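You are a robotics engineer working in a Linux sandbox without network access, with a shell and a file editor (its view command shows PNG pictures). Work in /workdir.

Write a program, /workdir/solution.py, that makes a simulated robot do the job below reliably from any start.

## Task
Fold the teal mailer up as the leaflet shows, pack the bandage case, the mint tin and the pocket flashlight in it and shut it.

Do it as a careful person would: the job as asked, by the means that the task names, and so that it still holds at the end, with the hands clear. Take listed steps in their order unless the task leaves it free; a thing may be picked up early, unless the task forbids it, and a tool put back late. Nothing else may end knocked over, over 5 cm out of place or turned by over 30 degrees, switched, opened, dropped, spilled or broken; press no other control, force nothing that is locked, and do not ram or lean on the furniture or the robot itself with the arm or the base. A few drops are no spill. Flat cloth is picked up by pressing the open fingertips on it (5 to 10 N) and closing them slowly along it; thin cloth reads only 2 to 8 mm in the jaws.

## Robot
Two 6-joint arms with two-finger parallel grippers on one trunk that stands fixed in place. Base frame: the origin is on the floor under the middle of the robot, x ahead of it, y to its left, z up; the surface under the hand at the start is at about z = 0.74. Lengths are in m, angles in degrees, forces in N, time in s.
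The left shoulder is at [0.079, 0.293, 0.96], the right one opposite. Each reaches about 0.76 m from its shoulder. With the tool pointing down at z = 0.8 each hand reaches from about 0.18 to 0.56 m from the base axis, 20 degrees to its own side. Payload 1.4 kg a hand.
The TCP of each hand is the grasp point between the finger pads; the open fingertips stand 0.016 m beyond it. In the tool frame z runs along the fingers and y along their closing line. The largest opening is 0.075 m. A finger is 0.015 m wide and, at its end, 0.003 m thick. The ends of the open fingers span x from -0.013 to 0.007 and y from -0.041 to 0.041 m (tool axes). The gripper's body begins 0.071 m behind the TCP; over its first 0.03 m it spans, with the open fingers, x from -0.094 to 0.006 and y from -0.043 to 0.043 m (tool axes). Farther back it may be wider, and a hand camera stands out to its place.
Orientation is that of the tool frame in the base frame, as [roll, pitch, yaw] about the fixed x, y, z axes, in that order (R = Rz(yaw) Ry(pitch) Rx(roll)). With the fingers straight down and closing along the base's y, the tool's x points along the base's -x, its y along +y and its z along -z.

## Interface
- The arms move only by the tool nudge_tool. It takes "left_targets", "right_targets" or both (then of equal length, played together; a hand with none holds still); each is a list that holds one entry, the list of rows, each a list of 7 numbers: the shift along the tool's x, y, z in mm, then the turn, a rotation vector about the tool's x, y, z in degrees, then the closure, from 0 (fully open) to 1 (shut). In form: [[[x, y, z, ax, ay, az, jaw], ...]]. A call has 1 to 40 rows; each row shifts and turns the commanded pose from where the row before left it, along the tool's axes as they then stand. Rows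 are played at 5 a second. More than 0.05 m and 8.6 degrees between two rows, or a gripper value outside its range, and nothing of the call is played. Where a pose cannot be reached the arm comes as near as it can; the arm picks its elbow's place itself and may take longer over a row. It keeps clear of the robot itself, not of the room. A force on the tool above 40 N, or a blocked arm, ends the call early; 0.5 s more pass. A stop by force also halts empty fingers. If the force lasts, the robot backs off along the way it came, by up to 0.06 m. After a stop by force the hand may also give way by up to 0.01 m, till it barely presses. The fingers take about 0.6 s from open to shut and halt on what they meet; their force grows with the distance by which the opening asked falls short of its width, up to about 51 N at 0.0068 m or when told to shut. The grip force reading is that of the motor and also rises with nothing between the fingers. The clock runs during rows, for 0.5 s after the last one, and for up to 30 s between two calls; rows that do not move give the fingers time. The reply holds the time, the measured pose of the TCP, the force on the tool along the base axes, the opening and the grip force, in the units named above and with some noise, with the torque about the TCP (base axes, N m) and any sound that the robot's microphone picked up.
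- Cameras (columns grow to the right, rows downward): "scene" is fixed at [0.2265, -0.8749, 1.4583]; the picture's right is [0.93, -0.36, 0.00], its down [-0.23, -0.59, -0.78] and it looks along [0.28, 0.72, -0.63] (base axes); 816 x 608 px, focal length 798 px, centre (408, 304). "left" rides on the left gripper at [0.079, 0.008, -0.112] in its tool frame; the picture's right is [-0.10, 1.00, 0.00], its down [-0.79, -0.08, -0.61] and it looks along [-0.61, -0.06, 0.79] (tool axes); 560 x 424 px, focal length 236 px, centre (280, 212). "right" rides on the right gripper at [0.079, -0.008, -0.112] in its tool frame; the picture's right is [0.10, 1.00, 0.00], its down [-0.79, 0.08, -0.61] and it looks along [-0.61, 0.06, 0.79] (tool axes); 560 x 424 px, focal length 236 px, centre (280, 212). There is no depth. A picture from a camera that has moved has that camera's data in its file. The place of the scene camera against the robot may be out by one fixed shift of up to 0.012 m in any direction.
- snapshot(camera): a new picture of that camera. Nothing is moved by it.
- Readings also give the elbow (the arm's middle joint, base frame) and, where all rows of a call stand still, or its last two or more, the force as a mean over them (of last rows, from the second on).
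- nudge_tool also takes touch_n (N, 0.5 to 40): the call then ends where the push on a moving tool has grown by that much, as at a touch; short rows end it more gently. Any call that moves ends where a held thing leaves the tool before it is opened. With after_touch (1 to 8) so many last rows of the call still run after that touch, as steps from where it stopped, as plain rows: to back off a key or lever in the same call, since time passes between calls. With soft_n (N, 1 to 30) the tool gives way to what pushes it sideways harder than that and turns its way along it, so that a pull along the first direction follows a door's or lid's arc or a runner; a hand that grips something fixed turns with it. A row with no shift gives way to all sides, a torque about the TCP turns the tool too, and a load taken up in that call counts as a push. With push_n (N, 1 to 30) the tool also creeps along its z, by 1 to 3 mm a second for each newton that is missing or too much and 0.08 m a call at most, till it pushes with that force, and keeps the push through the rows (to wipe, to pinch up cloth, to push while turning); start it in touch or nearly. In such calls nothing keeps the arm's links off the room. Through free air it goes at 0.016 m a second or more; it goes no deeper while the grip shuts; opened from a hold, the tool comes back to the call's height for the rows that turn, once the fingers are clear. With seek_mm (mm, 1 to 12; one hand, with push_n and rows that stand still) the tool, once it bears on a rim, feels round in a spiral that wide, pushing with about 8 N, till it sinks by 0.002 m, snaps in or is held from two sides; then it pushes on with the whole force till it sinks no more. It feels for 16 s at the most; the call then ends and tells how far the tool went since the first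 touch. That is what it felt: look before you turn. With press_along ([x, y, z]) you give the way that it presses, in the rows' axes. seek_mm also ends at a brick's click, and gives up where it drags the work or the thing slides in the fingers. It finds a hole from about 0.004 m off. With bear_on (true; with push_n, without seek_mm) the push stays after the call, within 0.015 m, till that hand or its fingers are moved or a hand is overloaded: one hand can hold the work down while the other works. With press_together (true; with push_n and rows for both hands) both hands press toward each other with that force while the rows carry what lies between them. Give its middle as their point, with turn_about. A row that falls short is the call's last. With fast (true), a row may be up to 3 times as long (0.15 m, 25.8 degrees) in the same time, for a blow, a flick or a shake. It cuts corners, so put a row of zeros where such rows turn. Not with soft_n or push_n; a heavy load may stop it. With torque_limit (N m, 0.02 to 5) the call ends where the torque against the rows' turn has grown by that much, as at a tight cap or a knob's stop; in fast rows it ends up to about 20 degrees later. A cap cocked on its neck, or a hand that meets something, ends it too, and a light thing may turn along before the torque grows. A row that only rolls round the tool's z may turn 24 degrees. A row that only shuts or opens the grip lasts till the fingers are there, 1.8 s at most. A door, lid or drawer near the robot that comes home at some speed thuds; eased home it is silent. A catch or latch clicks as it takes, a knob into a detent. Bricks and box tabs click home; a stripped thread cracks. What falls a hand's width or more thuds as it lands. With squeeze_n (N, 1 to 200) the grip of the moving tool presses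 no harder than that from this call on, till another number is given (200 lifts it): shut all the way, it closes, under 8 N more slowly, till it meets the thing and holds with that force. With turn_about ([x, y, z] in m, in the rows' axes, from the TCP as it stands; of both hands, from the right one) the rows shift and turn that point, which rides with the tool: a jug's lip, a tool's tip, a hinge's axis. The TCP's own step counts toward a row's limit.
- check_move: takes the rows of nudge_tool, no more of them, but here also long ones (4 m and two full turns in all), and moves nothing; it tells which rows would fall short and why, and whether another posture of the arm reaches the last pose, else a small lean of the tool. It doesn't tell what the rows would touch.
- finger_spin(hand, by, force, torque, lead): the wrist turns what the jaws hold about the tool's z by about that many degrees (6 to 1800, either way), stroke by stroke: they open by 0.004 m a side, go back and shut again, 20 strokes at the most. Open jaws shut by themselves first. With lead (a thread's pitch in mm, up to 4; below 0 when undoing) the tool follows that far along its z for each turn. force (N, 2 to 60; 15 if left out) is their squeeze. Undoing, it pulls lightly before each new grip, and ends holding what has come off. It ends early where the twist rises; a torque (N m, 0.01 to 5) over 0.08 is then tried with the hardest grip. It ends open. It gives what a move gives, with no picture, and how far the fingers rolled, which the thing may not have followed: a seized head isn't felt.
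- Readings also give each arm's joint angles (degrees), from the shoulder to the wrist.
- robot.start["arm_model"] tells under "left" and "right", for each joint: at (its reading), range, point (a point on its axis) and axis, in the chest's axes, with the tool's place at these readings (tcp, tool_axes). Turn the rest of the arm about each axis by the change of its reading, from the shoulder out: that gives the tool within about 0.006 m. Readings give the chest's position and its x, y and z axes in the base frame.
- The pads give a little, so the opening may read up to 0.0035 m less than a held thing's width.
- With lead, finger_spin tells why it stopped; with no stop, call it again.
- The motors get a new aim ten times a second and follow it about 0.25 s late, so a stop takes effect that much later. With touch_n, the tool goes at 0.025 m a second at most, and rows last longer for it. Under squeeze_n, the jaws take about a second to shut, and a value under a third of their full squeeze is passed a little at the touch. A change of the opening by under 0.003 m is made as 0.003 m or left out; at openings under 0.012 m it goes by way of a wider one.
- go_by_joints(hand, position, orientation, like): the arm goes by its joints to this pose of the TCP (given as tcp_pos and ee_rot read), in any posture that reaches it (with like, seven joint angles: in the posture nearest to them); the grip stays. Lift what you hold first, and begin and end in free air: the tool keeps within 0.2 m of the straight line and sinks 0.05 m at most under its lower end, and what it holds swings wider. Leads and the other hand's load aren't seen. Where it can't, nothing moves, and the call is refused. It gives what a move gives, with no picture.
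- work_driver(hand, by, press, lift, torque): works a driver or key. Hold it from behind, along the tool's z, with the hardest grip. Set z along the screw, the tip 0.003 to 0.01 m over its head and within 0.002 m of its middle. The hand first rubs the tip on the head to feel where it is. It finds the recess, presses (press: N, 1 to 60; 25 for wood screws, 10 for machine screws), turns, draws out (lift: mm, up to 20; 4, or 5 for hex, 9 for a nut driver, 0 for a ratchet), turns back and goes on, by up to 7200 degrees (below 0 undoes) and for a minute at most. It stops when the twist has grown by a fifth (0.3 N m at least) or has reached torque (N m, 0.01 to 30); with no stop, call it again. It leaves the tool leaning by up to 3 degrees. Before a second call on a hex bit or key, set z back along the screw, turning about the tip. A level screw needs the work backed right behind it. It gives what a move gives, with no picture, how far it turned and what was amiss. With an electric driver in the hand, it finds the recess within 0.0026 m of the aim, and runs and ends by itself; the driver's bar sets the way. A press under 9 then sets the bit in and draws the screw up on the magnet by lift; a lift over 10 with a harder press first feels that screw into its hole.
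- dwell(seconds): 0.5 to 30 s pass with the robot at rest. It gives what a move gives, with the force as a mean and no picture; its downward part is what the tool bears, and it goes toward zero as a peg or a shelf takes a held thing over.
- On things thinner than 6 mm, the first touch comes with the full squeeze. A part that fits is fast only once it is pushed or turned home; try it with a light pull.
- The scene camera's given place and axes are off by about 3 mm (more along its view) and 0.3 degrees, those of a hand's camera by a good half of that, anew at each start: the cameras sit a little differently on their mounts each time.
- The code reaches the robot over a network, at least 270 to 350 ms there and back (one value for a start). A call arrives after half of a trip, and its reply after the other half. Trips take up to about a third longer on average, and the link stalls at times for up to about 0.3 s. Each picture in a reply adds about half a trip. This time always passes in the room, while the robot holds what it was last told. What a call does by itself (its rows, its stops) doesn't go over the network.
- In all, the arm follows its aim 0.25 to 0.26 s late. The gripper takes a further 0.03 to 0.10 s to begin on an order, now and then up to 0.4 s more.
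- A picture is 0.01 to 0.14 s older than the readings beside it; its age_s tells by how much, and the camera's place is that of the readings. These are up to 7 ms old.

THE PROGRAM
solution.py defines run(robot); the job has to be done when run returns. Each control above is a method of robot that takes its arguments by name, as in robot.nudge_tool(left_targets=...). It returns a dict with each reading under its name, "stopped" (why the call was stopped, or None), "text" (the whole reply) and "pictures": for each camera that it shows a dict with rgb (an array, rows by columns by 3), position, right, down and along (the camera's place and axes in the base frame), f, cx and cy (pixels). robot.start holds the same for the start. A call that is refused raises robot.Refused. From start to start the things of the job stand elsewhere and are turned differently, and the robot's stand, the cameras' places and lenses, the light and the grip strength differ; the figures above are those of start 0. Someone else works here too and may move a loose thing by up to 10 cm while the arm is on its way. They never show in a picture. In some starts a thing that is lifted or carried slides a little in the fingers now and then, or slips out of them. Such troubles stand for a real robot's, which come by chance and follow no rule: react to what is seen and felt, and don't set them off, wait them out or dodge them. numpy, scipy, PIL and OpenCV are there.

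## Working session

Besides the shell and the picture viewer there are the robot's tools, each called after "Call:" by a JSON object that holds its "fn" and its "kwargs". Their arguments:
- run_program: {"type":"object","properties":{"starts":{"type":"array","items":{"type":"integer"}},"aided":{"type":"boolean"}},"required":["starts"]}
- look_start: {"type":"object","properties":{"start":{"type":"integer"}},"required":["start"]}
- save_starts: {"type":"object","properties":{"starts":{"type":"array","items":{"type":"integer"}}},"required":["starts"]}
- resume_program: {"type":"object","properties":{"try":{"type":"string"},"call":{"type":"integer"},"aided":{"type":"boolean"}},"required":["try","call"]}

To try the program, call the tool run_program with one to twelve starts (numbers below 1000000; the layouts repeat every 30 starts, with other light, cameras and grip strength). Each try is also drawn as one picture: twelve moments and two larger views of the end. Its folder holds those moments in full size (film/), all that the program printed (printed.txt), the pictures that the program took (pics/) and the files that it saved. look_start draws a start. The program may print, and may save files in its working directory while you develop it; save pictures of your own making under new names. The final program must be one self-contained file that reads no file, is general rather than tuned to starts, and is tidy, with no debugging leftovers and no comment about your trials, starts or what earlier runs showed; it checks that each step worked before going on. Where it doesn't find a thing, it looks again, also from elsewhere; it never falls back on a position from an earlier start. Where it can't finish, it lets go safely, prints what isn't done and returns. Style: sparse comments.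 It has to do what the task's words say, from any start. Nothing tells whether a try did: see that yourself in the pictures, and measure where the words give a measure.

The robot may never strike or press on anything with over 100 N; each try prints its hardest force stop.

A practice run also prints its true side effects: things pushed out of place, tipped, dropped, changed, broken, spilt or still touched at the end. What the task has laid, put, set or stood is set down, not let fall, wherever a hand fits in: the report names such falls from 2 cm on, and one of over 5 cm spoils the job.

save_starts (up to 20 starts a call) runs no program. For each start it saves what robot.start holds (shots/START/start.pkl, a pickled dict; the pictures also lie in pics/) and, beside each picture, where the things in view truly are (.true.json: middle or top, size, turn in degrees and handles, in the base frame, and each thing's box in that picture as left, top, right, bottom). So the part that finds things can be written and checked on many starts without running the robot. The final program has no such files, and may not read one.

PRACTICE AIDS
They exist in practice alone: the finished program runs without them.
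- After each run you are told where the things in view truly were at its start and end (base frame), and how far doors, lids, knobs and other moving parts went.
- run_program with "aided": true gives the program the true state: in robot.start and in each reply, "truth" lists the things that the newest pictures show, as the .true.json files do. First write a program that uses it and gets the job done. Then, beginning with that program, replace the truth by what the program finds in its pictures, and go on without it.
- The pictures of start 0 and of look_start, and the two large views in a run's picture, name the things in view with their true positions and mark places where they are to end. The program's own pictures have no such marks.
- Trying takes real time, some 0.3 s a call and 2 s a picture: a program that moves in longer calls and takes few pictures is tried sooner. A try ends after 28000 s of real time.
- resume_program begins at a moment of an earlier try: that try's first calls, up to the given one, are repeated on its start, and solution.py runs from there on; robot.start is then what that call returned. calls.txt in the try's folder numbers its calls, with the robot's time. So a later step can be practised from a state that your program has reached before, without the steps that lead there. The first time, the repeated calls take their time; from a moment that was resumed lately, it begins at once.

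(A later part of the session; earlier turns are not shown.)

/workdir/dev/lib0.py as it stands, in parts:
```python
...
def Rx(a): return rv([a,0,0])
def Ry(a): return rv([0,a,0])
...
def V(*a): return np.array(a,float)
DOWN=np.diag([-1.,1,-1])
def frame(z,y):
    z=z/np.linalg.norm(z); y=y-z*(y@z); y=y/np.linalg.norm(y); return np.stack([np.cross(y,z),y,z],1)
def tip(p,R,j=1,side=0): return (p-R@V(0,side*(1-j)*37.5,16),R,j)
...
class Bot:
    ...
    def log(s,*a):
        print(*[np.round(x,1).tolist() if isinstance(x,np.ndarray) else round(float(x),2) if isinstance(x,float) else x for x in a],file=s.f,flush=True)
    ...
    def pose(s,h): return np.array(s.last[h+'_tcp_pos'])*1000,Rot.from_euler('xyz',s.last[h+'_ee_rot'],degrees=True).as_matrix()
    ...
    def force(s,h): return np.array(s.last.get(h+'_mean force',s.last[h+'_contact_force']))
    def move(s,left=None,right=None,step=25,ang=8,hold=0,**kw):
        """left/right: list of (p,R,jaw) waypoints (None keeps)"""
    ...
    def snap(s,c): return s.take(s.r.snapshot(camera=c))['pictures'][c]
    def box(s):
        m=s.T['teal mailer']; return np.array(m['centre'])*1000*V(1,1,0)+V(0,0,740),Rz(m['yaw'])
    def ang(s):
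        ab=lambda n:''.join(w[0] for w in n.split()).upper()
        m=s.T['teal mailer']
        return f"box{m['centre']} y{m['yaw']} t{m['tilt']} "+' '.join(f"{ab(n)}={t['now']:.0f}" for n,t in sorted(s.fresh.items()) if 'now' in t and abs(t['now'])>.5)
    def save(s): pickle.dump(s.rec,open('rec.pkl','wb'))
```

```bash
cd /workdir; ls; cat dev/lib0.py; cat solution.py
```

```text
dev
pics
runs
shots
solution.py
start0
tmp
import numpy as np, pickle, json
from scipy.spatial.transform import Rotation as Rot
def rv(v): return Rot.from_rotvec(np.radians(v)).as_matrix()
def logR(R): return np.degrees(Rot.from_matrix(R).as_rotvec())
def Rx(a): return rv([a,0,0])
def Ry(a): return rv([0,a,0])
def Rz(a): return rv([0,0,a])
def V(*a): return np.array(a,float)
DOWN=np.diag([-1.,1,-1])
def frame(z,y):
    z=z/np.linalg.norm(z); y=y-z*(y@z); y=y/np.linalg.norm(y); return np.stack([np.cross(y,z),y,z],1)
def tip(p,R,j=1,side=0): return (p-R@V(0,side*(1-j)*37.5,16),R,j)
class Kin:
    def __init__(s,m,chest=V(0,0,960)):
        k=[0,1,3,4,5,6]
        s.at=np.array(m['at'])[k]; s.ax=np.array(m['axis'])[k]; s.ax/=np.linalg.norm(s.ax,axis=1)[:,None]
        s.pt=np.array(m['point'])[k]*1000+chest; s.lim=np.array(m['range'])[k]
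        s.p0=np.array(m['tcp'])*1000+chest
        s.R0=Rot.from_matrix(np.array(m['tool_axes']).T).as_matrix()
    def fk(s,q,full=False):
        R=np.eye(3);t=np.zeros(3);A=[];P=[]
        for a,p,d in zip(s.ax,s.pt,np.radians(q-s.at)):
            A.append(R@a);P.append(R@p+t)
            K=np.array([[0,-a[2],a[1]],[a[2],0,-a[0]],[-a[1],a[0],0]])
            Q=np.eye(3)+np.sin(d)*K+(1-np.cos(d))*K@K
            t=t+R@(p-Q@p);R=R@Q
        p=R@s.p0+t
        if full: return p,R@s.R0,np.array(A),np.array(P)
        return p,R@s.R0
    def jac(s,q):
        p,R,A,P=s.fk(q,True)
        return p,R,np.vstack([np.cross(A,p-P).T*np.pi/180,A.T])
    def ik(s,p,R,q=None,n=40,clip=True):
        q=(s.at if q is None else q).copy()
        W=np.array([1,1,1,3,3,3.])
        for i in range(n):
            pp,RR,J=s.jac(q)
            e=np.r_[p-pp,logR(R@RR.T)]*W
            if np.abs(e).max()<.02: break
            J=J*W[:,None]
            d=np.linalg.solve(J.T@J+.02*np.eye(6),J.T@e)
            q=q+d*min(1,20/np.abs(d).max())
            if clip: q=np.clip(q,s.lim[:,0],s.lim[:,1])
        return q,np.linalg.norm(e)
class Bot:
    def __init__(s,robot,state=None):
        s.r=robot; s.last=robot.start; s.f=open('log.txt','a'); s.rec=[]
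        s.model=robot.start.get('arm_model') or pickle.load(open('/workdir/shots/0/start.pkl','rb'))['arm_model']
        s.kin={h:Kin(s.model[h]) for h in('left','right')}
        s.cmd={h:[*s.pose(h),1-s.last[h+'_opening']/.075] for h in('left','right')}
        s.T={}; s.take(robot.start)
    def log(s,*a):
        print(*[np.round(x,1).tolist() if isinstance(x,np.ndarray) else round(float(x),2) if isinstance(x,float) else x for x in a],file=s.f,flush=True)
    def take(s,r):
        if 'left_tcp_pos' in r: s.last=r
        for k,v in r.items():
            if k not in('stopped','text','time_s','truth','pictures','arm_model','taken') and not k.startswith(('left_','right_','chest')) and 'joints allow' not in k: s.log('EXTRA',k,str(v)[:250])
        s.fresh={t['name'].replace('teal mailer ',''):t for t in r.get('truth') or []}
        s.T.update(s.fresh)
        return r
    def pose(s,h): return np.array(s.last[h+'_tcp_pos'])*1000,Rot.from_euler('xyz',s.last[h+'_ee_rot'],degrees=True).as_matrix()
    def q(s,h): return np.array(s.last[h+'_joint angles'])[[0,1,3,4,5,6]]
    def force(s,h): return np.array(s.last.get(h+'_mean force',s.last[h+'_contact_force']))
    def move(s,left=None,right=None,step=25,ang=8,hold=0,**kw):
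        """left/right: list of (p,R,jaw) waypoints (None keeps)"""
        P={h:w for h,w in(('left',left),('right',right)) if w}
        n=max(len(w) for w in P.values())
        cur={h:list(s.cmd[h]) for h in P}; rows={h:[] for h in P}; tr={h:[] for h in P}
        for i in range(n):
            tg={}
            for h,w in P.items():
                t=list(w[min(i,len(w)-1)])+[None]*3
                tg[h]=[cur[h][k] if t[k] is None else t[k] for k in range(3)]
            m=max(max(1,int(np.ceil(max(np.linalg.norm(tg[h][0]-cur[h][0])/step,np.linalg.norm(logR(cur[h][1].T@tg[h][1]))/ang)-1e-6))) for h in P)
            for h in P:
                p0,R0,j0=cur[h];p1,R1,j1=tg[h];w=logR(R0.T@R1);pp,RR=p0,R0
                for k in range(1,m+1):
                    p=p0+(p1-p0)*k/m;R=R0@rv(w*k/m)
                    j=float(np.clip(j0+(j1-j0)*k/m,0,1))
                    rows[h].append([*map(float,RR.T@(p-pp)),*map(float,w/m),j]);pp,RR=p,R
                    tr[h].append([p,R,j])
                cur[h]=tg[h]
        for h in P:
            rows[h]+=[[0.]*6+[rows[h][-1][6]]]*hold; tr[h]+=[tr[h][-1]]*hold
        N=len(next(iter(rows.values())))
        for a in range(0,N,40):
            r=s.take(s.r.nudge_tool(**{h+'_targets':[rows[h][a:a+40]] for h in P},**kw))
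            if r['stopped']:
                s.log('STOP',r['stopped'][:200])
                for h in P:
                    p,R=s.pose(h)
                    pts=[s.cmd[h]]+tr[h][a:a+40];best=None
                    for u,v in zip(pts,pts[1:]):
                        d=v[0]-u[0];t=np.clip((p-u[0])@d/max(d@d,1e-9),0,1);c=u[0]+t*d
                        e=np.linalg.norm(c-p)
                        if best is None or e<best[0]: best=(e,[c,u[1]@rv(logR(u[1].T@v[1])*t),v[2]])
                    s.cmd[h]=best[1]
                break
            for h in P: s.cmd[h]=list(tr[h][min(a+40,N)-1])
            short=[h for h in P if any(k.startswith(h+' hand out of reach') for k in r)]
            for h in short: s.cmd[h][:2]=s.pose(h)
            if short: break
        s.rec.append({h:(s.cmd[h],s.pose(h),s.q(h),s.force(h)) for h in P})
        return r
    def settle(s,h,p,R=None,tol=1.2,n=4):
        for i in range(n):
            pp,RR=s.pose(h);e=p-pp
            if np.linalg.norm(e)<tol: break
            s.move(**{h:[(s.cmd[h][0]+e,None if R is None else rv(logR(R@RR.T)*.7)@s.cmd[h][1])]})
    def snap(s,c): return s.take(s.r.snapshot(camera=c))['pictures'][c]
    def box(s):
        m=s.T['teal mailer']; return np.array(m['centre'])*1000*V(1,1,0)+V(0,0,740),Rz(m['yaw'])
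    def ang(s):
        ab=lambda n:''.join(w[0] for w in n.split()).upper()
        m=s.T['teal mailer']
        return f"box{m['centre']} y{m['yaw']} t{m['tilt']} "+' '.join(f"{ab(n)}={t['now']:.0f}" for n,t in sorted(s.fresh.items()) if 'now' in t and abs(t['now'])>.5)
    def save(s): pickle.dump(s.rec,open('rec.pkl','wb'))
import sys; sys.path.insert(0,'/workdir/dev')
from lib0 import *
def run(robot):
    b=Bot(robot); o,B=b.box()
    W=lambda *p:o+B@V(*p)
    RL=Rx(-20)@Ry(-5)@DOWN
    b.move(left=[tip(W(-70,40,120),RL),tip(W(-70,40,15),RL)],right=[tip(W(180,-60,150),DOWN)]*2)
    b.move(left=[tip(W(-70,40,-35),RL)],step=5)
    up=V(0,0,1)
    def fold(hinge,out,L,ysign,j):
        o,B=b.box(); W=lambda *p:o+B@V(*p)
        side=-ysign
        def P(r,h,tilt=15,j=j):
            R=frame(B@(-out*np.sin(np.radians(tilt))-up*np.cos(np.radians(tilt))),B@(-out)*ysign)
            return tip(W(*(hinge+out*r+up*h)),R,j,side)
        A=lambda a,r,dz=0,**k:P(r*np.cos(np.radians(a)),r*np.sin(np.radians(a))+dz,**k)
        def lg(*a):
            t=B.T@(b.pose('right')[0]+b.pose('right')[1]@V(0,side*(1-j)*37.5,16)-o)-hinge
            b.log(*a,B.T@b.force('right'),V(t@out,t[2]),b.ang()[3:])
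        b.move(right=[P(L+15,80),P(L+12,10)])
        b.move(right=[P(L+12,-6)],step=4); b.snap('right')
        b.move(right=[P(L-5,-4),P(L-28,-4),P(L-28,25),A(45,L-20,12)],step=5); lg('lift')
        for a in (70,100,130,155):
            b.move(right=[A(a-15,L-16,5),A(a,L-16,0)],step=8); lg(a)
        b.move(right=[A(180,L-16,0)],step=8); lg(180)
        b.move(right=[A(180,L-16,-12)],step=8); lg(190)
        b.move(right=[A(a,L-16,5) for a in (165,150,130,110,90,70)]+[P(L*.6,L+30)],step=12); b.snap('right'); lg('free')
    fold(V(100,92,0),V(1,0,0),58,1,.45)
    b.move(right=[tip(W(120,-60,150),DOWN)])
    fold(V(50,-61.5,0),V(0,-1,0),70.5,-1,.45)
    b.snap('scene');b.log(b.ang());b.save()
```

```bash
cd /workdir; cat tmp/sheet.py; ls runs | tail -20
```

```text
import sys,glob,os
from PIL import Image,ImageDraw
# usage: sheet.py [run] cols scale crop(x0,y0,x1,y1 or -) names...
a=sys.argv[1:]
d=sorted(glob.glob('/workdir/runs/*'))[-1]
if a[0].startswith('r'): d=glob.glob('/workdir/runs/%03d_*'%int(a.pop(0)[1:]))[0]
cols=int(a[0]);sc=float(a[1]);crop=None if a[2]=='-' else tuple(map(int,a[2].split(',')))
fs=[]
for n in a[3:]: fs+=sorted(glob.glob(f'{d}/pics/*{n}*.png')) or sorted(glob.glob(f'{d}/{n}*.png'))
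ims=[]
for f in fs:
    im=Image.open(f).convert('RGB')
    if crop: im=im.crop(crop)
    im=im.resize((int(im.width*sc),int(im.height*sc)),Image.LANCZOS); ImageDraw.Draw(im).text((3,3),os.path.basename(f),fill=(255,255,0)); ims.append(im)
w=max(i.width for i in ims);h=max(i.height for i in ims)
W=Image.new('RGB',(w*cols,h*((len(ims)+cols-1)//cols)))
for k,i in enumerate(ims): W.paste(i,(k%cols*w,k//cols*h))
W.save('/workdir/tmp/a.png')
002_start1
004_start0
005_start5
006_start5
007_start0
008_start0
009_start0
010_start0
011_start0
012_start0
013_start29
013_start3
013_start30
```

View /workdir/start0/pics/000_scene.png

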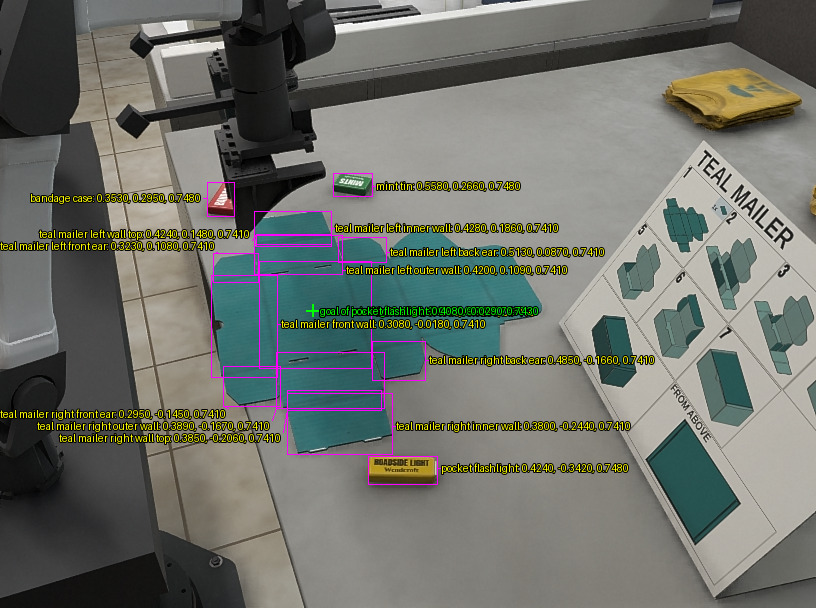

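```bash
cd /workdir; for d in runs/013*; do echo $d; cat $d/log.txt; ls $d $d/pics; done; ls tmp
```

```text
runs/013_start29
lift [2.5, 1.6, -1.5] [47.5, 24.5] [0.38, 0.06, 0.741] y-100.0 t0 RBE=23
70 [0.9, -2.1, 0.3] [19.6, 37.6] [0.38, 0.059, 0.741] y-100.0 t0 RBE=5
100 [2.7, -3.5, 0.0] [-4.3, 45.6] [0.38, 0.059, 0.741] y-100.0 t0 RBE=5
130 [3.8, -4.3, 0.3] [-24.0, 36.5] [0.38, 0.059, 0.741] y-100.0 t0 RBE=5
155 [4.4, -4.3, 1.4] [-34.7, 22.8] [0.38, 0.059, 0.741] y-100.0 t0 RBE=5
180 [2.7, -1.7, 0.8] [-39.3, 5.4] [0.38, 0.059, 0.741] y-100.0 t0 RBE=5
190 [2.8, -2.4, 4.7] [-39.4, 3.8] [0.38, 0.059, 0.741] y-100.0 t0 RBE=5
free [-1.6, 2.8, -0.5] [34.3, 80.8] [0.38, 0.059, 0.741] y-100.0 t0 RBE=5
lift [-0.6, -0.0, -1.5] [42.3, 38.3] [0.388, 0.053, 0.741] y-96.0 t0 
70 [1.7, -1.1, -0.3] [24.4, 46.5] [0.388, 0.053, 0.741] y-96.0 t0 
100 [2.3, -0.7, 0.4] [-5.6, 57.8] [0.388, 0.053, 0.741] y-96.0 t0 
130 [0.7, -1.7, 0.9] [-31.0, 45.5] [0.388, 0.053, 0.741] y-96.0 t0 
155 [3.2, -2.1, 0.2] [-46.6, 27.7] [0.388, 0.053, 0.741] y-96.0 t0 RBE=5
180 [2.9, -1.2, 1.6] [-51.4, 6.2] [0.388, 0.053, 0.741] y-96.0 t0 RBE=5
190 [2.9, -2.1, 6.7] [-51.3, 5.2] [0.388, 0.053, 0.741] y-96.0 t0 RBE=5
free [-0.5, 0.2, -2.6] [44.1, 92.1] [0.388, 0.053, 0.741] y-96.0 t0 
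box[0.388, 0.053, 0.741] y-96.0 t0 
runs/013_start29:
calls.txt
film
film.png
log.txt
pics
printed.txt
rec.pkl
solution.py

runs/013_start29/pics:
000_left.json
000_left.png
000_right.json
000_right.png
000_scene.json
000_scene.png
007_right.json
007_right.png
019_right.json
019_right.png
024_right.json
024_right.png
036_right.json
036_right.png
037_scene.json
037_scene.png
runs/013_start3
lift [0.2, 1.2, -1.0] [32.7, 26.6] [0.432, -0.045, 0.741] y-103.0 t0 RBE=2
70 [2.7, -3.7, -0.5] [20.0, 34.3] [0.432, -0.045, 0.741] y-103.0 t0 RBE=2
100 [2.1, -4.2, 0.4] [-2.5, 44.1] [0.432, -0.045, 0.741] y-103.0 t0 RBE=2
130 [1.4, -3.1, -0.4] [-23.2, 35.8] [0.432, -0.045, 0.741] y-103.0 t0 RBE=2
155 [3.2, -5.4, 0.8] [-33.7, 22.0] [0.432, -0.045, 0.741] y-103.0 t0 RBE=2
180 [-0.0, 0.9, 0.3] [-38.2, 6.0] [0.432, -0.045, 0.741] y-103.0 t0 RBE=2
190 [3.1, -1.5, 3.7] [-38.4, 4.0] [0.432, -0.045, 0.741] y-103.0 t0 RBE=2
free [-0.1, -0.0, -0.8] [35.0, 76.5] [0.433, -0.045, 0.741] y-103.0 t0 RBE=2
lift [-1.8, 1.0, -2.4] [41.1, 40.3] [0.446, -0.054, 0.741] y-98.0 t0 
70 [0.7, -1.0, 0.1] [22.7, 49.6] [0.446, -0.054, 0.741] y-98.0 t0 
100 [2.2, -2.7, 0.6] [-6.7, 54.9] [0.446, -0.054, 0.741] y-98.0 t0 
130 [1.4, -2.4, 0.1] [-33.0, 43.3] [0.446, -0.054, 0.741] y-98.0 t0 
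155 [2.3, -1.8, 1.7] [-47.8, 26.4] [0.446, -0.054, 0.741] y-98.0 t0 RBE=2
180 [1.9, -1.5, -0.2] [-54.0, 3.7] [0.446, -0.054, 0.741] y-98.0 t0 RBE=2
190 [2.6, -3.9, 8.1] [-54.1, 2.2] [0.446, -0.054, 0.741] y-98.0 t0 RBE=2
free [-0.1, 0.2, -0.6] [42.4, 94.7] [0.446, -0.054, 0.741] y-98.0 t0 
box[0.446, -0.054, 0.741] y-98.0 t0 
runs/013_start3:
calls.txt
film
film.png
log.txt
pics
printed.txt
rec.pkl
solution.py

runs/013_start3/pics:
000_left.json
000_left.png
000_right.json
000_right.png
000_scene.json
000_scene.png
007_right.json
007_right.png
019_right.json
019_right.png
024_right.json
024_right.png
036_right.json
036_right.png
037_scene.json
037_scene.png
runs/013_start30
lift [0.4, 0.1, -1.2] [33.9, 29.1] [0.406, -0.03, 0.741] y-96.0 t0 RBE=2
70 [1.2, -2.5, -1.3] [20.1, 34.9] [0.406, -0.031, 0.741] y-96.0 t0 RBE=2
100 [0.9, -3.2, 0.7] [-2.8, 45.5] [0.406, -0.031, 0.741] y-96.0 t0 RBE=2
130 [1.4, -2.2, 0.7] [-22.2, 35.7] [0.406, -0.031, 0.741] y-96.0 t0 RBE=2
155 [1.5, -1.7, 0.2] [-33.2, 21.4] [0.406, -0.031, 0.741] y-96.0 t0 RBE=2
180 [1.2, -2.5, 1.2] [-38.5, 5.5] [0.406, -0.031, 0.741] y-96.0 t0 RBE=2
190 [1.1, 0.2, 3.5] [-38.7, 2.5] [0.406, -0.031, 0.741] y-96.0 t0 RBE=2
free [-0.0, 1.0, -2.1] [36.9, 77.2] [0.406, -0.031, 0.741] y-96.0 t0 RBE=2
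lift [-0.6, -0.7, -1.1] [41.8, 39.6] [0.415, -0.036, 0.741] y-93.0 t0 FW=1
70 [1.6, -1.8, -0.5] [22.3, 49.2] [0.415, -0.036, 0.741] y-93.0 t0 FW=1
100 [1.4, -1.2, 0.1] [-5.8, 54.3] [0.415, -0.036, 0.741] y-93.0 t0 FW=1
130 [1.6, -1.7, 1.3] [-31.2, 43.8] [0.415, -0.036, 0.741] y-93.0 t0 FW=1
155 [1.3, -1.3, 1.0] [-46.2, 26.7] [0.415, -0.036, 0.741] y-93.0 t0 FW=1 RBE=2
180 [2.1, -2.4, 2.5] [-51.5, 4.0] [0.415, -0.036, 0.741] y-93.0 t0 FW=1 RBE=2
190 [2.2, -3.7, 7.1] [-51.5, 3.4] [0.415, -0.036, 0.741] y-93.0 t0 FW=1 RBE=2
free [0.4, -0.5, -2.2] [44.5, 94.2] [0.415, -0.036, 0.741] y-93.0 t0 FW=1
box[0.415, -0.036, 0.741] y-93.0 t0 FW=1
runs/013_start30:
calls.txt
film
film.png
log.txt
pics
printed.txt
rec.pkl
solution.py

runs/013_start30/pics:
000_left.json
000_left.png
000_right.json
000_right.png
000_scene.json
000_scene.png
006_right.json
006_right.png
019_right.json
019_right.png
024_right.json
024_right.png
036_right.json
036_right.png
037_scene.json
037_scene.png
a.png
geo.py
gv.py
gv2.py
m0.png
m12.png
m18.png
m24.png
m6.png
mont.py
reach.py
rec.py
rect.py
sheet.py
```

```bash
cd /workdir; cat > solution.py <<'EOF'
import sys; sys.path.insert(0,'/workdir/dev')
from lib0 import *
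def run(robot):
    b=Bot(robot); up=V(0,0,1)
    def trial(name,sx,Y,L,hx,tilt,depth,push,step):
        h,g=('right','left') if sx>0 else ('left','right')
        o,B=b.box(); W=lambda *p:o+B@V(*p)
        out=V(sx,0,0);hinge=V(sx*hx,Y,0)
        ysign=sx;side=-ysign
        def P(r,z,j=0):
            R=frame(B@(-out*np.sin(np.radians(tilt))-up*np.cos(np.radians(tilt))),B@(-out)*ysign)
            return tip(W(*(hinge+out*r+up*z)),R,j,side)
        RL=Rx(-20*sx)@Ry(-5)@DOWN
        hp=(-60*sx,Y)
        b.move(**{g:[tip(W(*hp,100),RL),tip(W(*hp,15),RL)],h:[P(L+15,100),P(L+10,15)]})
        b.move(**{g:[tip(W(*hp,-50),RL)],h:[P(L+8,-depth)]},step=10)
        def lg(*a):
            t=B.T@(b.pose(h)[0]+b.pose(h)[1]@V(0,side*37.5,16)-o)-hinge
            b.log('  ',*a,B.T@b.force(h),V(t@out,t[2]),b.ang()[3:])
        b.log(name,'tilt',tilt,'depth',depth,'push',push,'step',step,'hold',b.force(g)); b.snap(h); lg('down')
        b.move(**{h:[P(L-push,-depth)]},step=8); lg('push')
        b.move(**{h:[P(L-push,45)]},step=step); lg('lift')
        b.move(**{h:[P(L+15,50),P(L+15,100)]}); lg('rest')
        b.move(**{g:[tip(W(*hp,100),RL)]})
    k=int(abs(robot.start['left_tcp_pos'][0])*1e4)
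    trial('RBE',1,97,58,100,15,8,35,30)
    trial('RIW',1,0,70,181,15,8,35,30)
    trial('RFE',1,-90,58,100,15,8,35,5)
    trial('LBE',-1,97,58,100,10,8,35,30)
    trial('LIW',-1,0,70,181,22,8,35,30)
    trial('LFE',-1,-90,58,100,22,8,35,30)
    b.save()
EOF
```

```text
(no output)
```

Call:
{"fn": "run_program", "kwargs": {"starts": [3,30], "aided": true}}

```text
start 3: the program ran to its end; ended at 76 s after 42 calls; force stops 1, the hardest at 42 N; side effects: none; picture: runs/014_start3/film.png
truly, at the start (base frame, m): teal mailer middle [0.431, -0.043, 0.741], turned -103.0 degrees; bandage case middle [0.736, 0.201, 0.748], turned 137.0 degrees; teal mailer inside top [0.435, -0.043, 0.743], turned -103.0 degrees; mint tin middle [0.416, 0.267, 0.748], turned 153.0 degrees; pocket flashlight middle [0.615, -0.283, 0.748], turned -153.0 degrees; teal mailer right outer wall middle [0.4, -0.178, 0.741], turned to 0.0 degrees (shut 90.0, open 0.0); teal mailer right wall top middle [0.391, -0.216, 0.741], turned to 0.0 degrees (shut 90.0, open 0.0); teal mailer right front ear middle [0.309, -0.145, 0.741], turned to -0.0 degrees (shut 90.0, open 0.0); teal mailer right inner wall middle [0.382, -0.253, 0.741], turned to 0.0 degrees (shut 90.0, open 0.0); teal mailer right back ear middle [0.495, -0.189, 0.741], turned to 0.0 degrees (shut 90.0, open 0.0); teal mailer front wall middle [0.337, -0.02, 0.741], turned to 0.0 degrees (shut 90.0, open 0.0); teal mailer back wall middle [0.526, -0.065, 0.741], turned to -0.0 degrees (shut 90.0, open 0.0); teal mailer right lid wing middle [0.592, -0.202, 0.741], turned to 0.0 degrees (shut 90.0, open 0.0); teal mailer lid middle [0.619, -0.087, 0.741], turned to -0.0 degrees (shut 90.0, open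 0.0); teal mailer left front ear middle [0.367, 0.104, 0.741], turned to -0.0 degrees (shut 90.0, open 0.0); teal mailer left outer wall middle [0.463, 0.093, 0.741], turned to 0.0 degrees (shut 90.0, open 0.0)
truly, at the end (base frame, m): teal mailer middle [0.438, -0.061, 0.742], turned -104.0 degrees; bandage case middle [0.736, 0.201, 0.748], turned 137.0 degrees; teal mailer inside top [0.442, -0.062, 0.743], turned -104.0 degrees; mint tin middle [0.416, 0.267, 0.748], turned 153.0 degrees; pocket flashlight middle [0.615, -0.283, 0.748], turned -153.0 degrees; teal mailer right front ear middle [0.315, -0.163, 0.742], turned to 0.0 degrees (shut 90.0, open 0.0); teal mailer front wall middle [0.344, -0.038, 0.741], turned to -0.0 degrees (shut 90.0, open 0.0); teal mailer left front ear middle [0.375, 0.085, 0.742], turned to 0.2 degrees (shut 90.0, open 0.0); teal mailer left wall top middle [0.48, 0.112, 0.742], turned to 0.0 degrees (shut 90.0, open 0.0); teal mailer left outer wall middle [0.471, 0.074, 0.742], turned to 0.0 degrees (shut 90.0, open 0.0); teal mailer right outer wall middle [0.406, -0.196, 0.742], turned to 0.0 degrees (shut 90.0, open 0.0); teal mailer left inner wall middle [0.489, 0.149, 0.742], turned to 0.0 degrees (shut 90.0, open 0.0); teal mailer right wall top middle [0.396, -0.234, 0.742], turned to -0.0 degrees (shut 90.0, open 0.0); teal mailer right inner wall middle [0.388, -0.271, 0.742], turned to -0.0 degrees (shut 90.0, open 0.0); teal mailer left back ear middle [0.561, 0.041, 0.742], turned to 0.0 degrees (shut 90.0, open 0.0); teal mailer right back ear middle [0.501, -0.208, 0.742], turned to 0.0 degrees (shut 90.0, open 0.0)
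truly, parts that move: teal mailer right outer wall turns from 90 (shut) to 0 (open) degrees: 0 at the start, 0 to 0 on the way, 0 at the end; teal mailer right wall top turns from 90 (shut) to 0 (open) degrees: 0 at the start, 0 to 0 on the way, -0 at the end; teal mailer right front ear turns from 90 (shut) to 0 (open) degrees: -0 at the start, -0 to -0 on the way, 0 at the end; teal mailer right inner wall turns from 90 (shut) to 0 (open) degrees: 0 at the start, 0 to 0 on the way, -0 at the end; teal mailer right back ear turns from 90 (shut) to 0 (open) degrees: 0 at the start, 0 to 0 on the way, 0 at the end; teal mailer front wall turns from 90 (shut) to 0 (open) degrees: 0 at the start, 0 to 0 on the way, -0 at the end; teal mailer back wall turns from 90 (shut) to 0 (open) degrees: -0 at the start, -0 to -0 on the way, -0 at the end; teal mailer right lid wing turns from 90 (shut) to 0 (open) degrees: 0 at the start, 0 to 0 on the way, 0 at the end

start 30: the program ran to its end; ended at 78 s after 42 calls; force stops 1, the hardest at 49 N; side effects: none; picture: runs/014_start30/film.png
truly, at the start (base frame, m): teal mailer middle [0.404, -0.029, 0.741], turned -96.0 degrees; bandage case middle [0.353, 0.296, 0.748], turned 60.0 degrees; teal mailer inside top [0.408, -0.029, 0.743], turned -96.0 degrees; mint tin middle [0.558, 0.266, 0.748], turned 144.0 degrees; pocket flashlight middle [0.424, -0.342, 0.748], turned -22.0 degrees; teal mailer left front ear middle [0.323, 0.108, 0.741], turned to -0.0 degrees (shut 90.0, open 0.0); teal mailer right front ear middle [0.295, -0.145, 0.741], turned to -0.0 degrees (shut 90.0, open 0.0); teal mailer front wall middle [0.308, -0.018, 0.741], turned to 0.0 degrees (shut 90.0, open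 0.0); teal mailer right outer wall middle [0.389, -0.167, 0.741], turned to 0.0 degrees (shut 90.0, open 0.0); teal mailer left outer wall middle [0.42, 0.109, 0.741], turned to 0.0 degrees (shut 90.0, open 0.0); teal mailer left wall top middle [0.424, 0.148, 0.741], turned to 0.0 degrees (shut 90.0, open 0.0); teal mailer right wall top middle [0.385, -0.206, 0.741], turned to 0.0 degrees (shut 90.0, open 0.0); teal mailer left inner wall middle [0.428, 0.186, 0.741], turned to 0.0 degrees (shut 90.0, open 0.0); teal mailer right inner wall middle [0.38, -0.244, 0.741], turned to 0.0 degrees (shut 90.0, open 0.0); teal mailer right back ear middle [0.485, -0.166, 0.741], turned to 0.0 degrees (shut 90.0, open 0.0); teal mailer back wall middle [0.501, -0.04, 0.741], turned to -0.0 degrees (shut 90.0, open 0.0)
truly, at the end (base frame, m): teal mailer middle [0.416, -0.043, 0.742], turned -97.0 degrees; bandage case middle [0.353, 0.296, 0.748], turned 60.0 degrees; mint tin middle [0.558, 0.266, 0.748], turned 144.0 degrees; pocket flashlight middle [0.424, -0.342, 0.748], turned -22.0 degrees; teal mailer right front ear middle [0.306, -0.157, 0.75], turned to 18.5 degrees (shut 90.0, open 0.0); teal mailer left front ear middle [0.336, 0.095, 0.741], turned to -0.0 degrees (shut 90.0, open 0.0); teal mailer front wall middle [0.32, -0.032, 0.741], turned to 0.0 degrees (shut 90.0, open 0.0); teal mailer left outer wall middle [0.432, 0.095, 0.742], turned to -0.0 degrees (shut 90.0, open 0.0); teal mailer right outer wall middle [0.4, -0.181, 0.742], turned to 0.2 degrees (shut 90.0, open 0.0); teal mailer left wall top middle [0.437, 0.134, 0.742], turned to 0.0 degrees (shut 90.0, open 0.0); teal mailer left inner wall middle [0.441, 0.172, 0.742], turned to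 0.0 degrees (shut 90.0, open 0.0); teal mailer right wall top middle [0.395, -0.22, 0.742], turned to -0.1 degrees (shut 90.0, open 0.0); teal mailer right inner wall middle [0.391, -0.258, 0.742], turned to -0.2 degrees (shut 90.0, open 0.0); teal mailer right back ear middle [0.496, -0.181, 0.743], turned to 3.7 degrees (shut 90.0, open 0.0); teal mailer left back ear middle [0.526, 0.072, 0.742], turned to 0.0 degrees (shut 90.0, open 0.0); teal mailer back wall middle [0.512, -0.054, 0.742], turned to -0.0 degrees (shut 90.0, open 0.0)
truly, parts that move: teal mailer left front ear turns from 90 (shut) to 0 (open) degrees: -0 at the start, -0 to 0.1 on the way, -0 at the end; teal mailer right front ear turns from 90 (shut) to 0 (open) degrees: -0 at the start, -0 to 44.9 on the way, 18.5 at the end; teal mailer front wall turns from 90 (shut) to 0 (open) degrees: 0 at the start, 0 to 0 on the way, 0 at the end; teal mailer right outer wall turns from 90 (shut) to 0 (open) degrees: 0 at the start, 0 to 7 on the way, 0.2 at the end; teal mailer left outer wall turns from 90 (shut) to 0 (open) degrees: 0 at the start, 0 to 0 on the way, -0 at the end; teal mailer left wall top turns from 90 (shut) to 0 (open) degrees: 0 at the start, 0 to 0 on the way, 0 at the end; teal mailer right wall top turns from 90 (shut) to 0 (open) degrees: 0 at the start, -0.4 to 9.6 on the way, -0.1 at the end; teal mailer left inner wall turns from 90 (shut) to 0 (open) degrees: 0 at the start, 0 to 0 on the way, 0 at the end
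```

```bash
cd /workdir; for d in runs/014*; do echo $d; cat $d/log.txt; done
```

```text
runs/014_start3
EXTRA left hand out of reach, approached as far as the arm can row 22 (row 22: the arm can't take that pose from this posture; short by 0.013 m and 0.0 degrees)
EXTRA left hand out of reach, approached as far as the arm can row 16 (row 16: the arm can't take that pose from this posture; short by 0.01 m and 0.0 degrees)
RBE tilt 15 depth 8 push 35 step 30 hold [-2.3, 2.8, 8.7]
   down [-0.1, 0.7, 1.2] [71.7, 90.7] [0.433, -0.046, 0.742] y-104.0 t0 
   push [2.6, -5.5, -0.1] [30.6, 87.4] [0.433, -0.046, 0.742] y-104.0 t0 
   lift [2.5, -6.0, -0.9] [30.8, 135.8] [0.433, -0.046, 0.742] y-104.0 t0 
   rest [1.0, -1.0, -0.6] [77.8, 191.7] [0.433, -0.046, 0.742] y-104.0 t0 
EXTRA left hand out of reach, approached as far as the arm can row 2 (row 2: the arm can't take that pose from this posture; short by 0.026 m and 1.0 degrees)
RIW tilt 15 depth 8 push 35 step 30 hold [-6.2, 7.8, 17.9]
   down [0.4, -0.0, 0.5] [86.3, 89.6] [0.435, -0.052, 0.741] y-104.0 t0 
   push [1.1, -1.9, -0.3] [44.1, 86.3] [0.435, -0.052, 0.741] y-104.0 t0 
   lift [0.7, -1.6, -1.3] [44.2, 130.1] [0.435, -0.052, 0.741] y-104.0 t0 
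   rest [-1.4, 1.1, -1.0] [91.8, 184.7] [0.435, -0.052, 0.741] y-104.0 t0 
RFE tilt 15 depth 8 push 35 step 5 hold [-4.5, 10.5, 28.1]
   down [0.1, -0.3, 0.6] [72.7, 88.7] [0.438, -0.06, 0.742] y-104.0 t0 
   push [1.8, -1.5, 0.9] [35.2, 83.1] [0.438, -0.06, 0.742] y-104.0 t0 
   lift [0.4, 0.7, -1.4] [33.3, 130.7] [0.438, -0.06, 0.742] y-104.0 t0 
   rest [0.4, -0.5, -1.4] [81.8, 184.2] [0.438, -0.06, 0.742] y-104.0 t0 
EXTRA left hand out of reach, approached as far as the arm can row 6 (row 6: the arm can't take that pose from this posture; short by 0.007 m and 1.0 degrees)
EXTRA left hand out of reach, approached as far as the arm can row 1 (row 1: the arm can't take that pose from this posture; short by 0.004 m and 0.0 degrees)
LBE tilt 10 depth 8 push 35 step 30 hold [-0.8, 0.3, 0.0]
   down [0.6, -1.4, -0.6] [36.2, 86.9] [0.438, -0.06, 0.742] y-104.0 t0 
EXTRA left hand out of reach, approached as far as the arm can row 1 (row 1: the arm can't take that pose from this posture; short by 0.004 m and 0.0 degrees)
   push [1.1, -2.3, -0.1] [36.2, 86.9] [0.438, -0.06, 0.742] y-104.0 t0 
EXTRA left hand out of reach, approached as far as the arm can row 1 (row 1: the arm can't take that pose from this posture; short by 0.026 m and 2.0 degrees)
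   lift [0.2, -2.3, 0.5] [36.2, 86.9] [0.438, -0.06, 0.742] y-104.0 t0 
EXTRA left hand out of reach, approached as far as the arm can row 1 (row 1: the arm can't take that pose from this posture; short by 0.02 m and 2.0 degrees)
   rest [-0.2, -1.6, 0.5] [36.2, 86.9] [0.438, -0.06, 0.742] y-104.0 t0 
EXTRA right hand out of reach, approached as far as the arm can row 4 (row 4: joint 4 at its end (1 is at the shoulder); short by 0.017 m and 0.0 degrees)
LIW tilt 22 depth 8 push 35 step 30 hold [-6.0, -10.1, 27.9]
   down [0.0, -2.7, 3.9] [87.9, -1.3] [0.438, -0.06, 0.741] y-104.0 t0 
   push [-6.3, 3.7, 5.0] [75.0, -0.9] [0.438, -0.06, 0.741] y-104.0 t0 
   lift [0.0, -0.2, -1.5] [47.4, 32.6] [0.438, -0.06, 0.741] y-104.0 t0 
   rest [0.6, 1.7, 0.7] [94.7, 99.2] [0.438, -0.06, 0.741] y-104.0 t0 
EXTRA stops so far 1, the hardest at 42 N
EXTRA stopped in row 7 (right hand) the force on the tool passed its limit at 42 N (the readings are from after the stop); the commanded pose is now the measured one
STOP stopped in row 7 (right hand): the force on the tool passed its limit at 42 N (the readings are from after the stop); the commanded pose is now the measured one
LFE tilt 22 depth 8 push 35 step 30 hold [-0.5, 0.2, 2.0]
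   down [-0.4, 0.2, 1.2] [78.4, -0.2] [0.438, -0.061, 0.742] y-104.0 t0 
EXTRA stops so far 1, the hardest at 42 N
   push [-6.0, -3.3, 6.3] [57.2, -0.4] [0.438, -0.061, 0.741] y-104.0 t0 
EXTRA stops so far 1, the hardest at 42 N
   lift [-0.8, -1.1, -0.8] [40.3, 34.2] [0.438, -0.061, 0.742] y-104.0 t0 
EXTRA stops so far 1, the hardest at 42 N
   rest [-0.1, 0.4, -0.4] [86.2, 91.3] [0.438, -0.061, 0.742] y-104.0 t0 
EXTRA stops so far 1, the hardest at 42 N
runs/014_start30
RBE tilt 15 depth 8 push 35 step 30 hold [-6.6, 5.6, 14.2]
   down [0.9, -0.9, 3.6] [68.2, -0.4] [0.405, -0.03, 0.742] y-96.0 t0 
   push [6.7, -2.2, 3.0] [55.0, -0.4] [0.405, -0.03, 0.742] y-96.0 t0 
   lift [0.0, 0.0, -1.1] [34.3, 33.2] [0.405, -0.03, 0.742] y-96.0 t0 RBE=4
   rest [1.0, -0.9, -1.2] [74.6, 90.7] [0.405, -0.03, 0.742] y-96.0 t0 RBE=4
RIW tilt 15 depth 8 push 35 step 30 hold [-5.3, 9.1, 20.8]
   down [1.1, 0.1, 4.2] [82.9, -1.0] [0.407, -0.033, 0.741] y-96.0 t0 RBE=4
   push [8.6, -0.8, 5.1] [69.0, -1.1] [0.407, -0.034, 0.741] y-96.0 t0 RBE=4
   lift [5.5, -0.9, -1.3] [62.4, 40.2] [0.407, -0.034, 0.741] y-96.0 t0 RBE=4 RIW=9 ROW=7 RWT=10
   rest [0.2, -0.6, -1.3] [87.9, 94.5] [0.408, -0.034, 0.741] y-96.0 t0 
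RFE tilt 15 depth 8 push 35 step 5 hold [-4.6, 14.6, 31.2]
   down [0.2, 1.4, 5.8] [66.4, -1.2] [0.412, -0.045, 0.742] y-96.0 t0 RBE=4
   push [11.0, 1.1, 10.9] [64.1, -0.7] [0.412, -0.045, 0.742] y-96.0 t0 RBE=4
   lift [4.7, 2.0, 1.3] [49.5, 41.0] [0.412, -0.045, 0.742] y-96.0 t0 RBE=4 RFE=45
   rest [-0.2, 0.1, -1.8] [77.2, 96.0] [0.415, -0.051, 0.742] y-96.0 t0 RFE=18
EXTRA left hand out of reach, approached as far as the arm can row 9 (row 9: joint 4 at its end (1 is at the shoulder); short by 0.025 m and 2.0 degrees)
EXTRA left hand out of reach, approached as far as the arm can row 4 (row 4: the arm can't take that pose from this posture; short by 0.01 m and 0.0 degrees)
LBE tilt 10 depth 8 push 35 step 30 hold [-0.7, -0.2, 1.4]
   down [0.2, -2.0, 0.9] [63.4, 75.8] [0.414, -0.05, 0.742] y-96.0 t0 RBE=4
EXTRA left hand out of reach, approached as far as the arm can row 3 (row 3: the arm can't take that pose from this posture; short by 0.006 m and 0.0 degrees)
   push [-0.7, 1.9, -0.5] [62.1, 44.2] [0.414, -0.05, 0.742] y-96.0 t0 RBE=4
EXTRA left hand out of reach, approached as far as the arm can row 1 (row 1: the arm can't take that pose from this posture; short by 0.022 m and 1.0 degrees)
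   lift [0.6, 1.9, -0.2] [58.8, 51.8] [0.414, -0.05, 0.742] y-96.0 t0 RBE=4
EXTRA left hand out of reach, approached as far as the arm can row 1 (row 1: the arm can't take that pose from this posture; short by 0.018 m and 2.0 degrees)
   rest [-1.1, -1.4, -0.1] [61.3, 50.5] [0.414, -0.05, 0.742] y-96.0 t0 RBE=4
EXTRA right hand out of reach, approached as far as the arm can row 6 (row 6: joint 4 at its end (1 is at the shoulder); short by 0.01 m and 0.0 degrees)
LIW tilt 22 depth 8 push 35 step 30 hold [-6.2, -12.0, 29.7]
   down [-0.9, 0.4, 0.7] [80.7, 3.6] [0.414, -0.05, 0.741] y-96.0 t0 RBE=4 RFE=18
   push [-7.2, -0.6, 8.9] [65.0, 3.0] [0.414, -0.049, 0.741] y-96.0 t0 RBE=4 RFE=18
   lift [0.3, -0.9, -0.3] [38.2, 40.4] [0.414, -0.049, 0.741] y-96.0 t0 RBE=4 RFE=18
   rest [0.3, -0.2, -1.2] [85.3, 97.4] [0.414, -0.049, 0.741] y-96.0 t0 RBE=4 RFE=18
EXTRA stops so far 1, the hardest at 49 N
EXTRA stopped in row 7 (right hand) the force on the tool passed its limit at 49 N (the readings are from after the stop); the commanded pose is now the measured one
STOP stopped in row 7 (right hand): the force on the tool passed its limit at 49 N (the readings are from after the stop); the commanded pose is now the measured one
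LFE tilt 22 depth 8 push 35 step 30 hold [0.0, -2.3, 3.9]
   down [-0.5, 0.4, 1.2] [64.7, 3.3] [0.416, -0.043, 0.742] y-97.0 t0 RBE=4 RFE=18
EXTRA stops so far 1, the hardest at 49 N
   push [-11.0, -3.3, 12.5] [62.4, 2.8] [0.416, -0.043, 0.742] y-97.0 t0 RBE=4 RFE=18
EXTRA stops so far 1, the hardest at 49 N
   lift [0.4, 1.2, -2.0] [27.1, 37.8] [0.416, -0.043, 0.742] y-97.0 t0 RBE=4 RFE=18
EXTRA stops so far 1, the hardest at 49 N
   rest [-0.3, -1.3, -2.1] [73.8, 93.5] [0.416, -0.043, 0.742] y-97.0 t0 RBE=4 RFE=18
EXTRA stops so far 1, the hardest at 49 N
```

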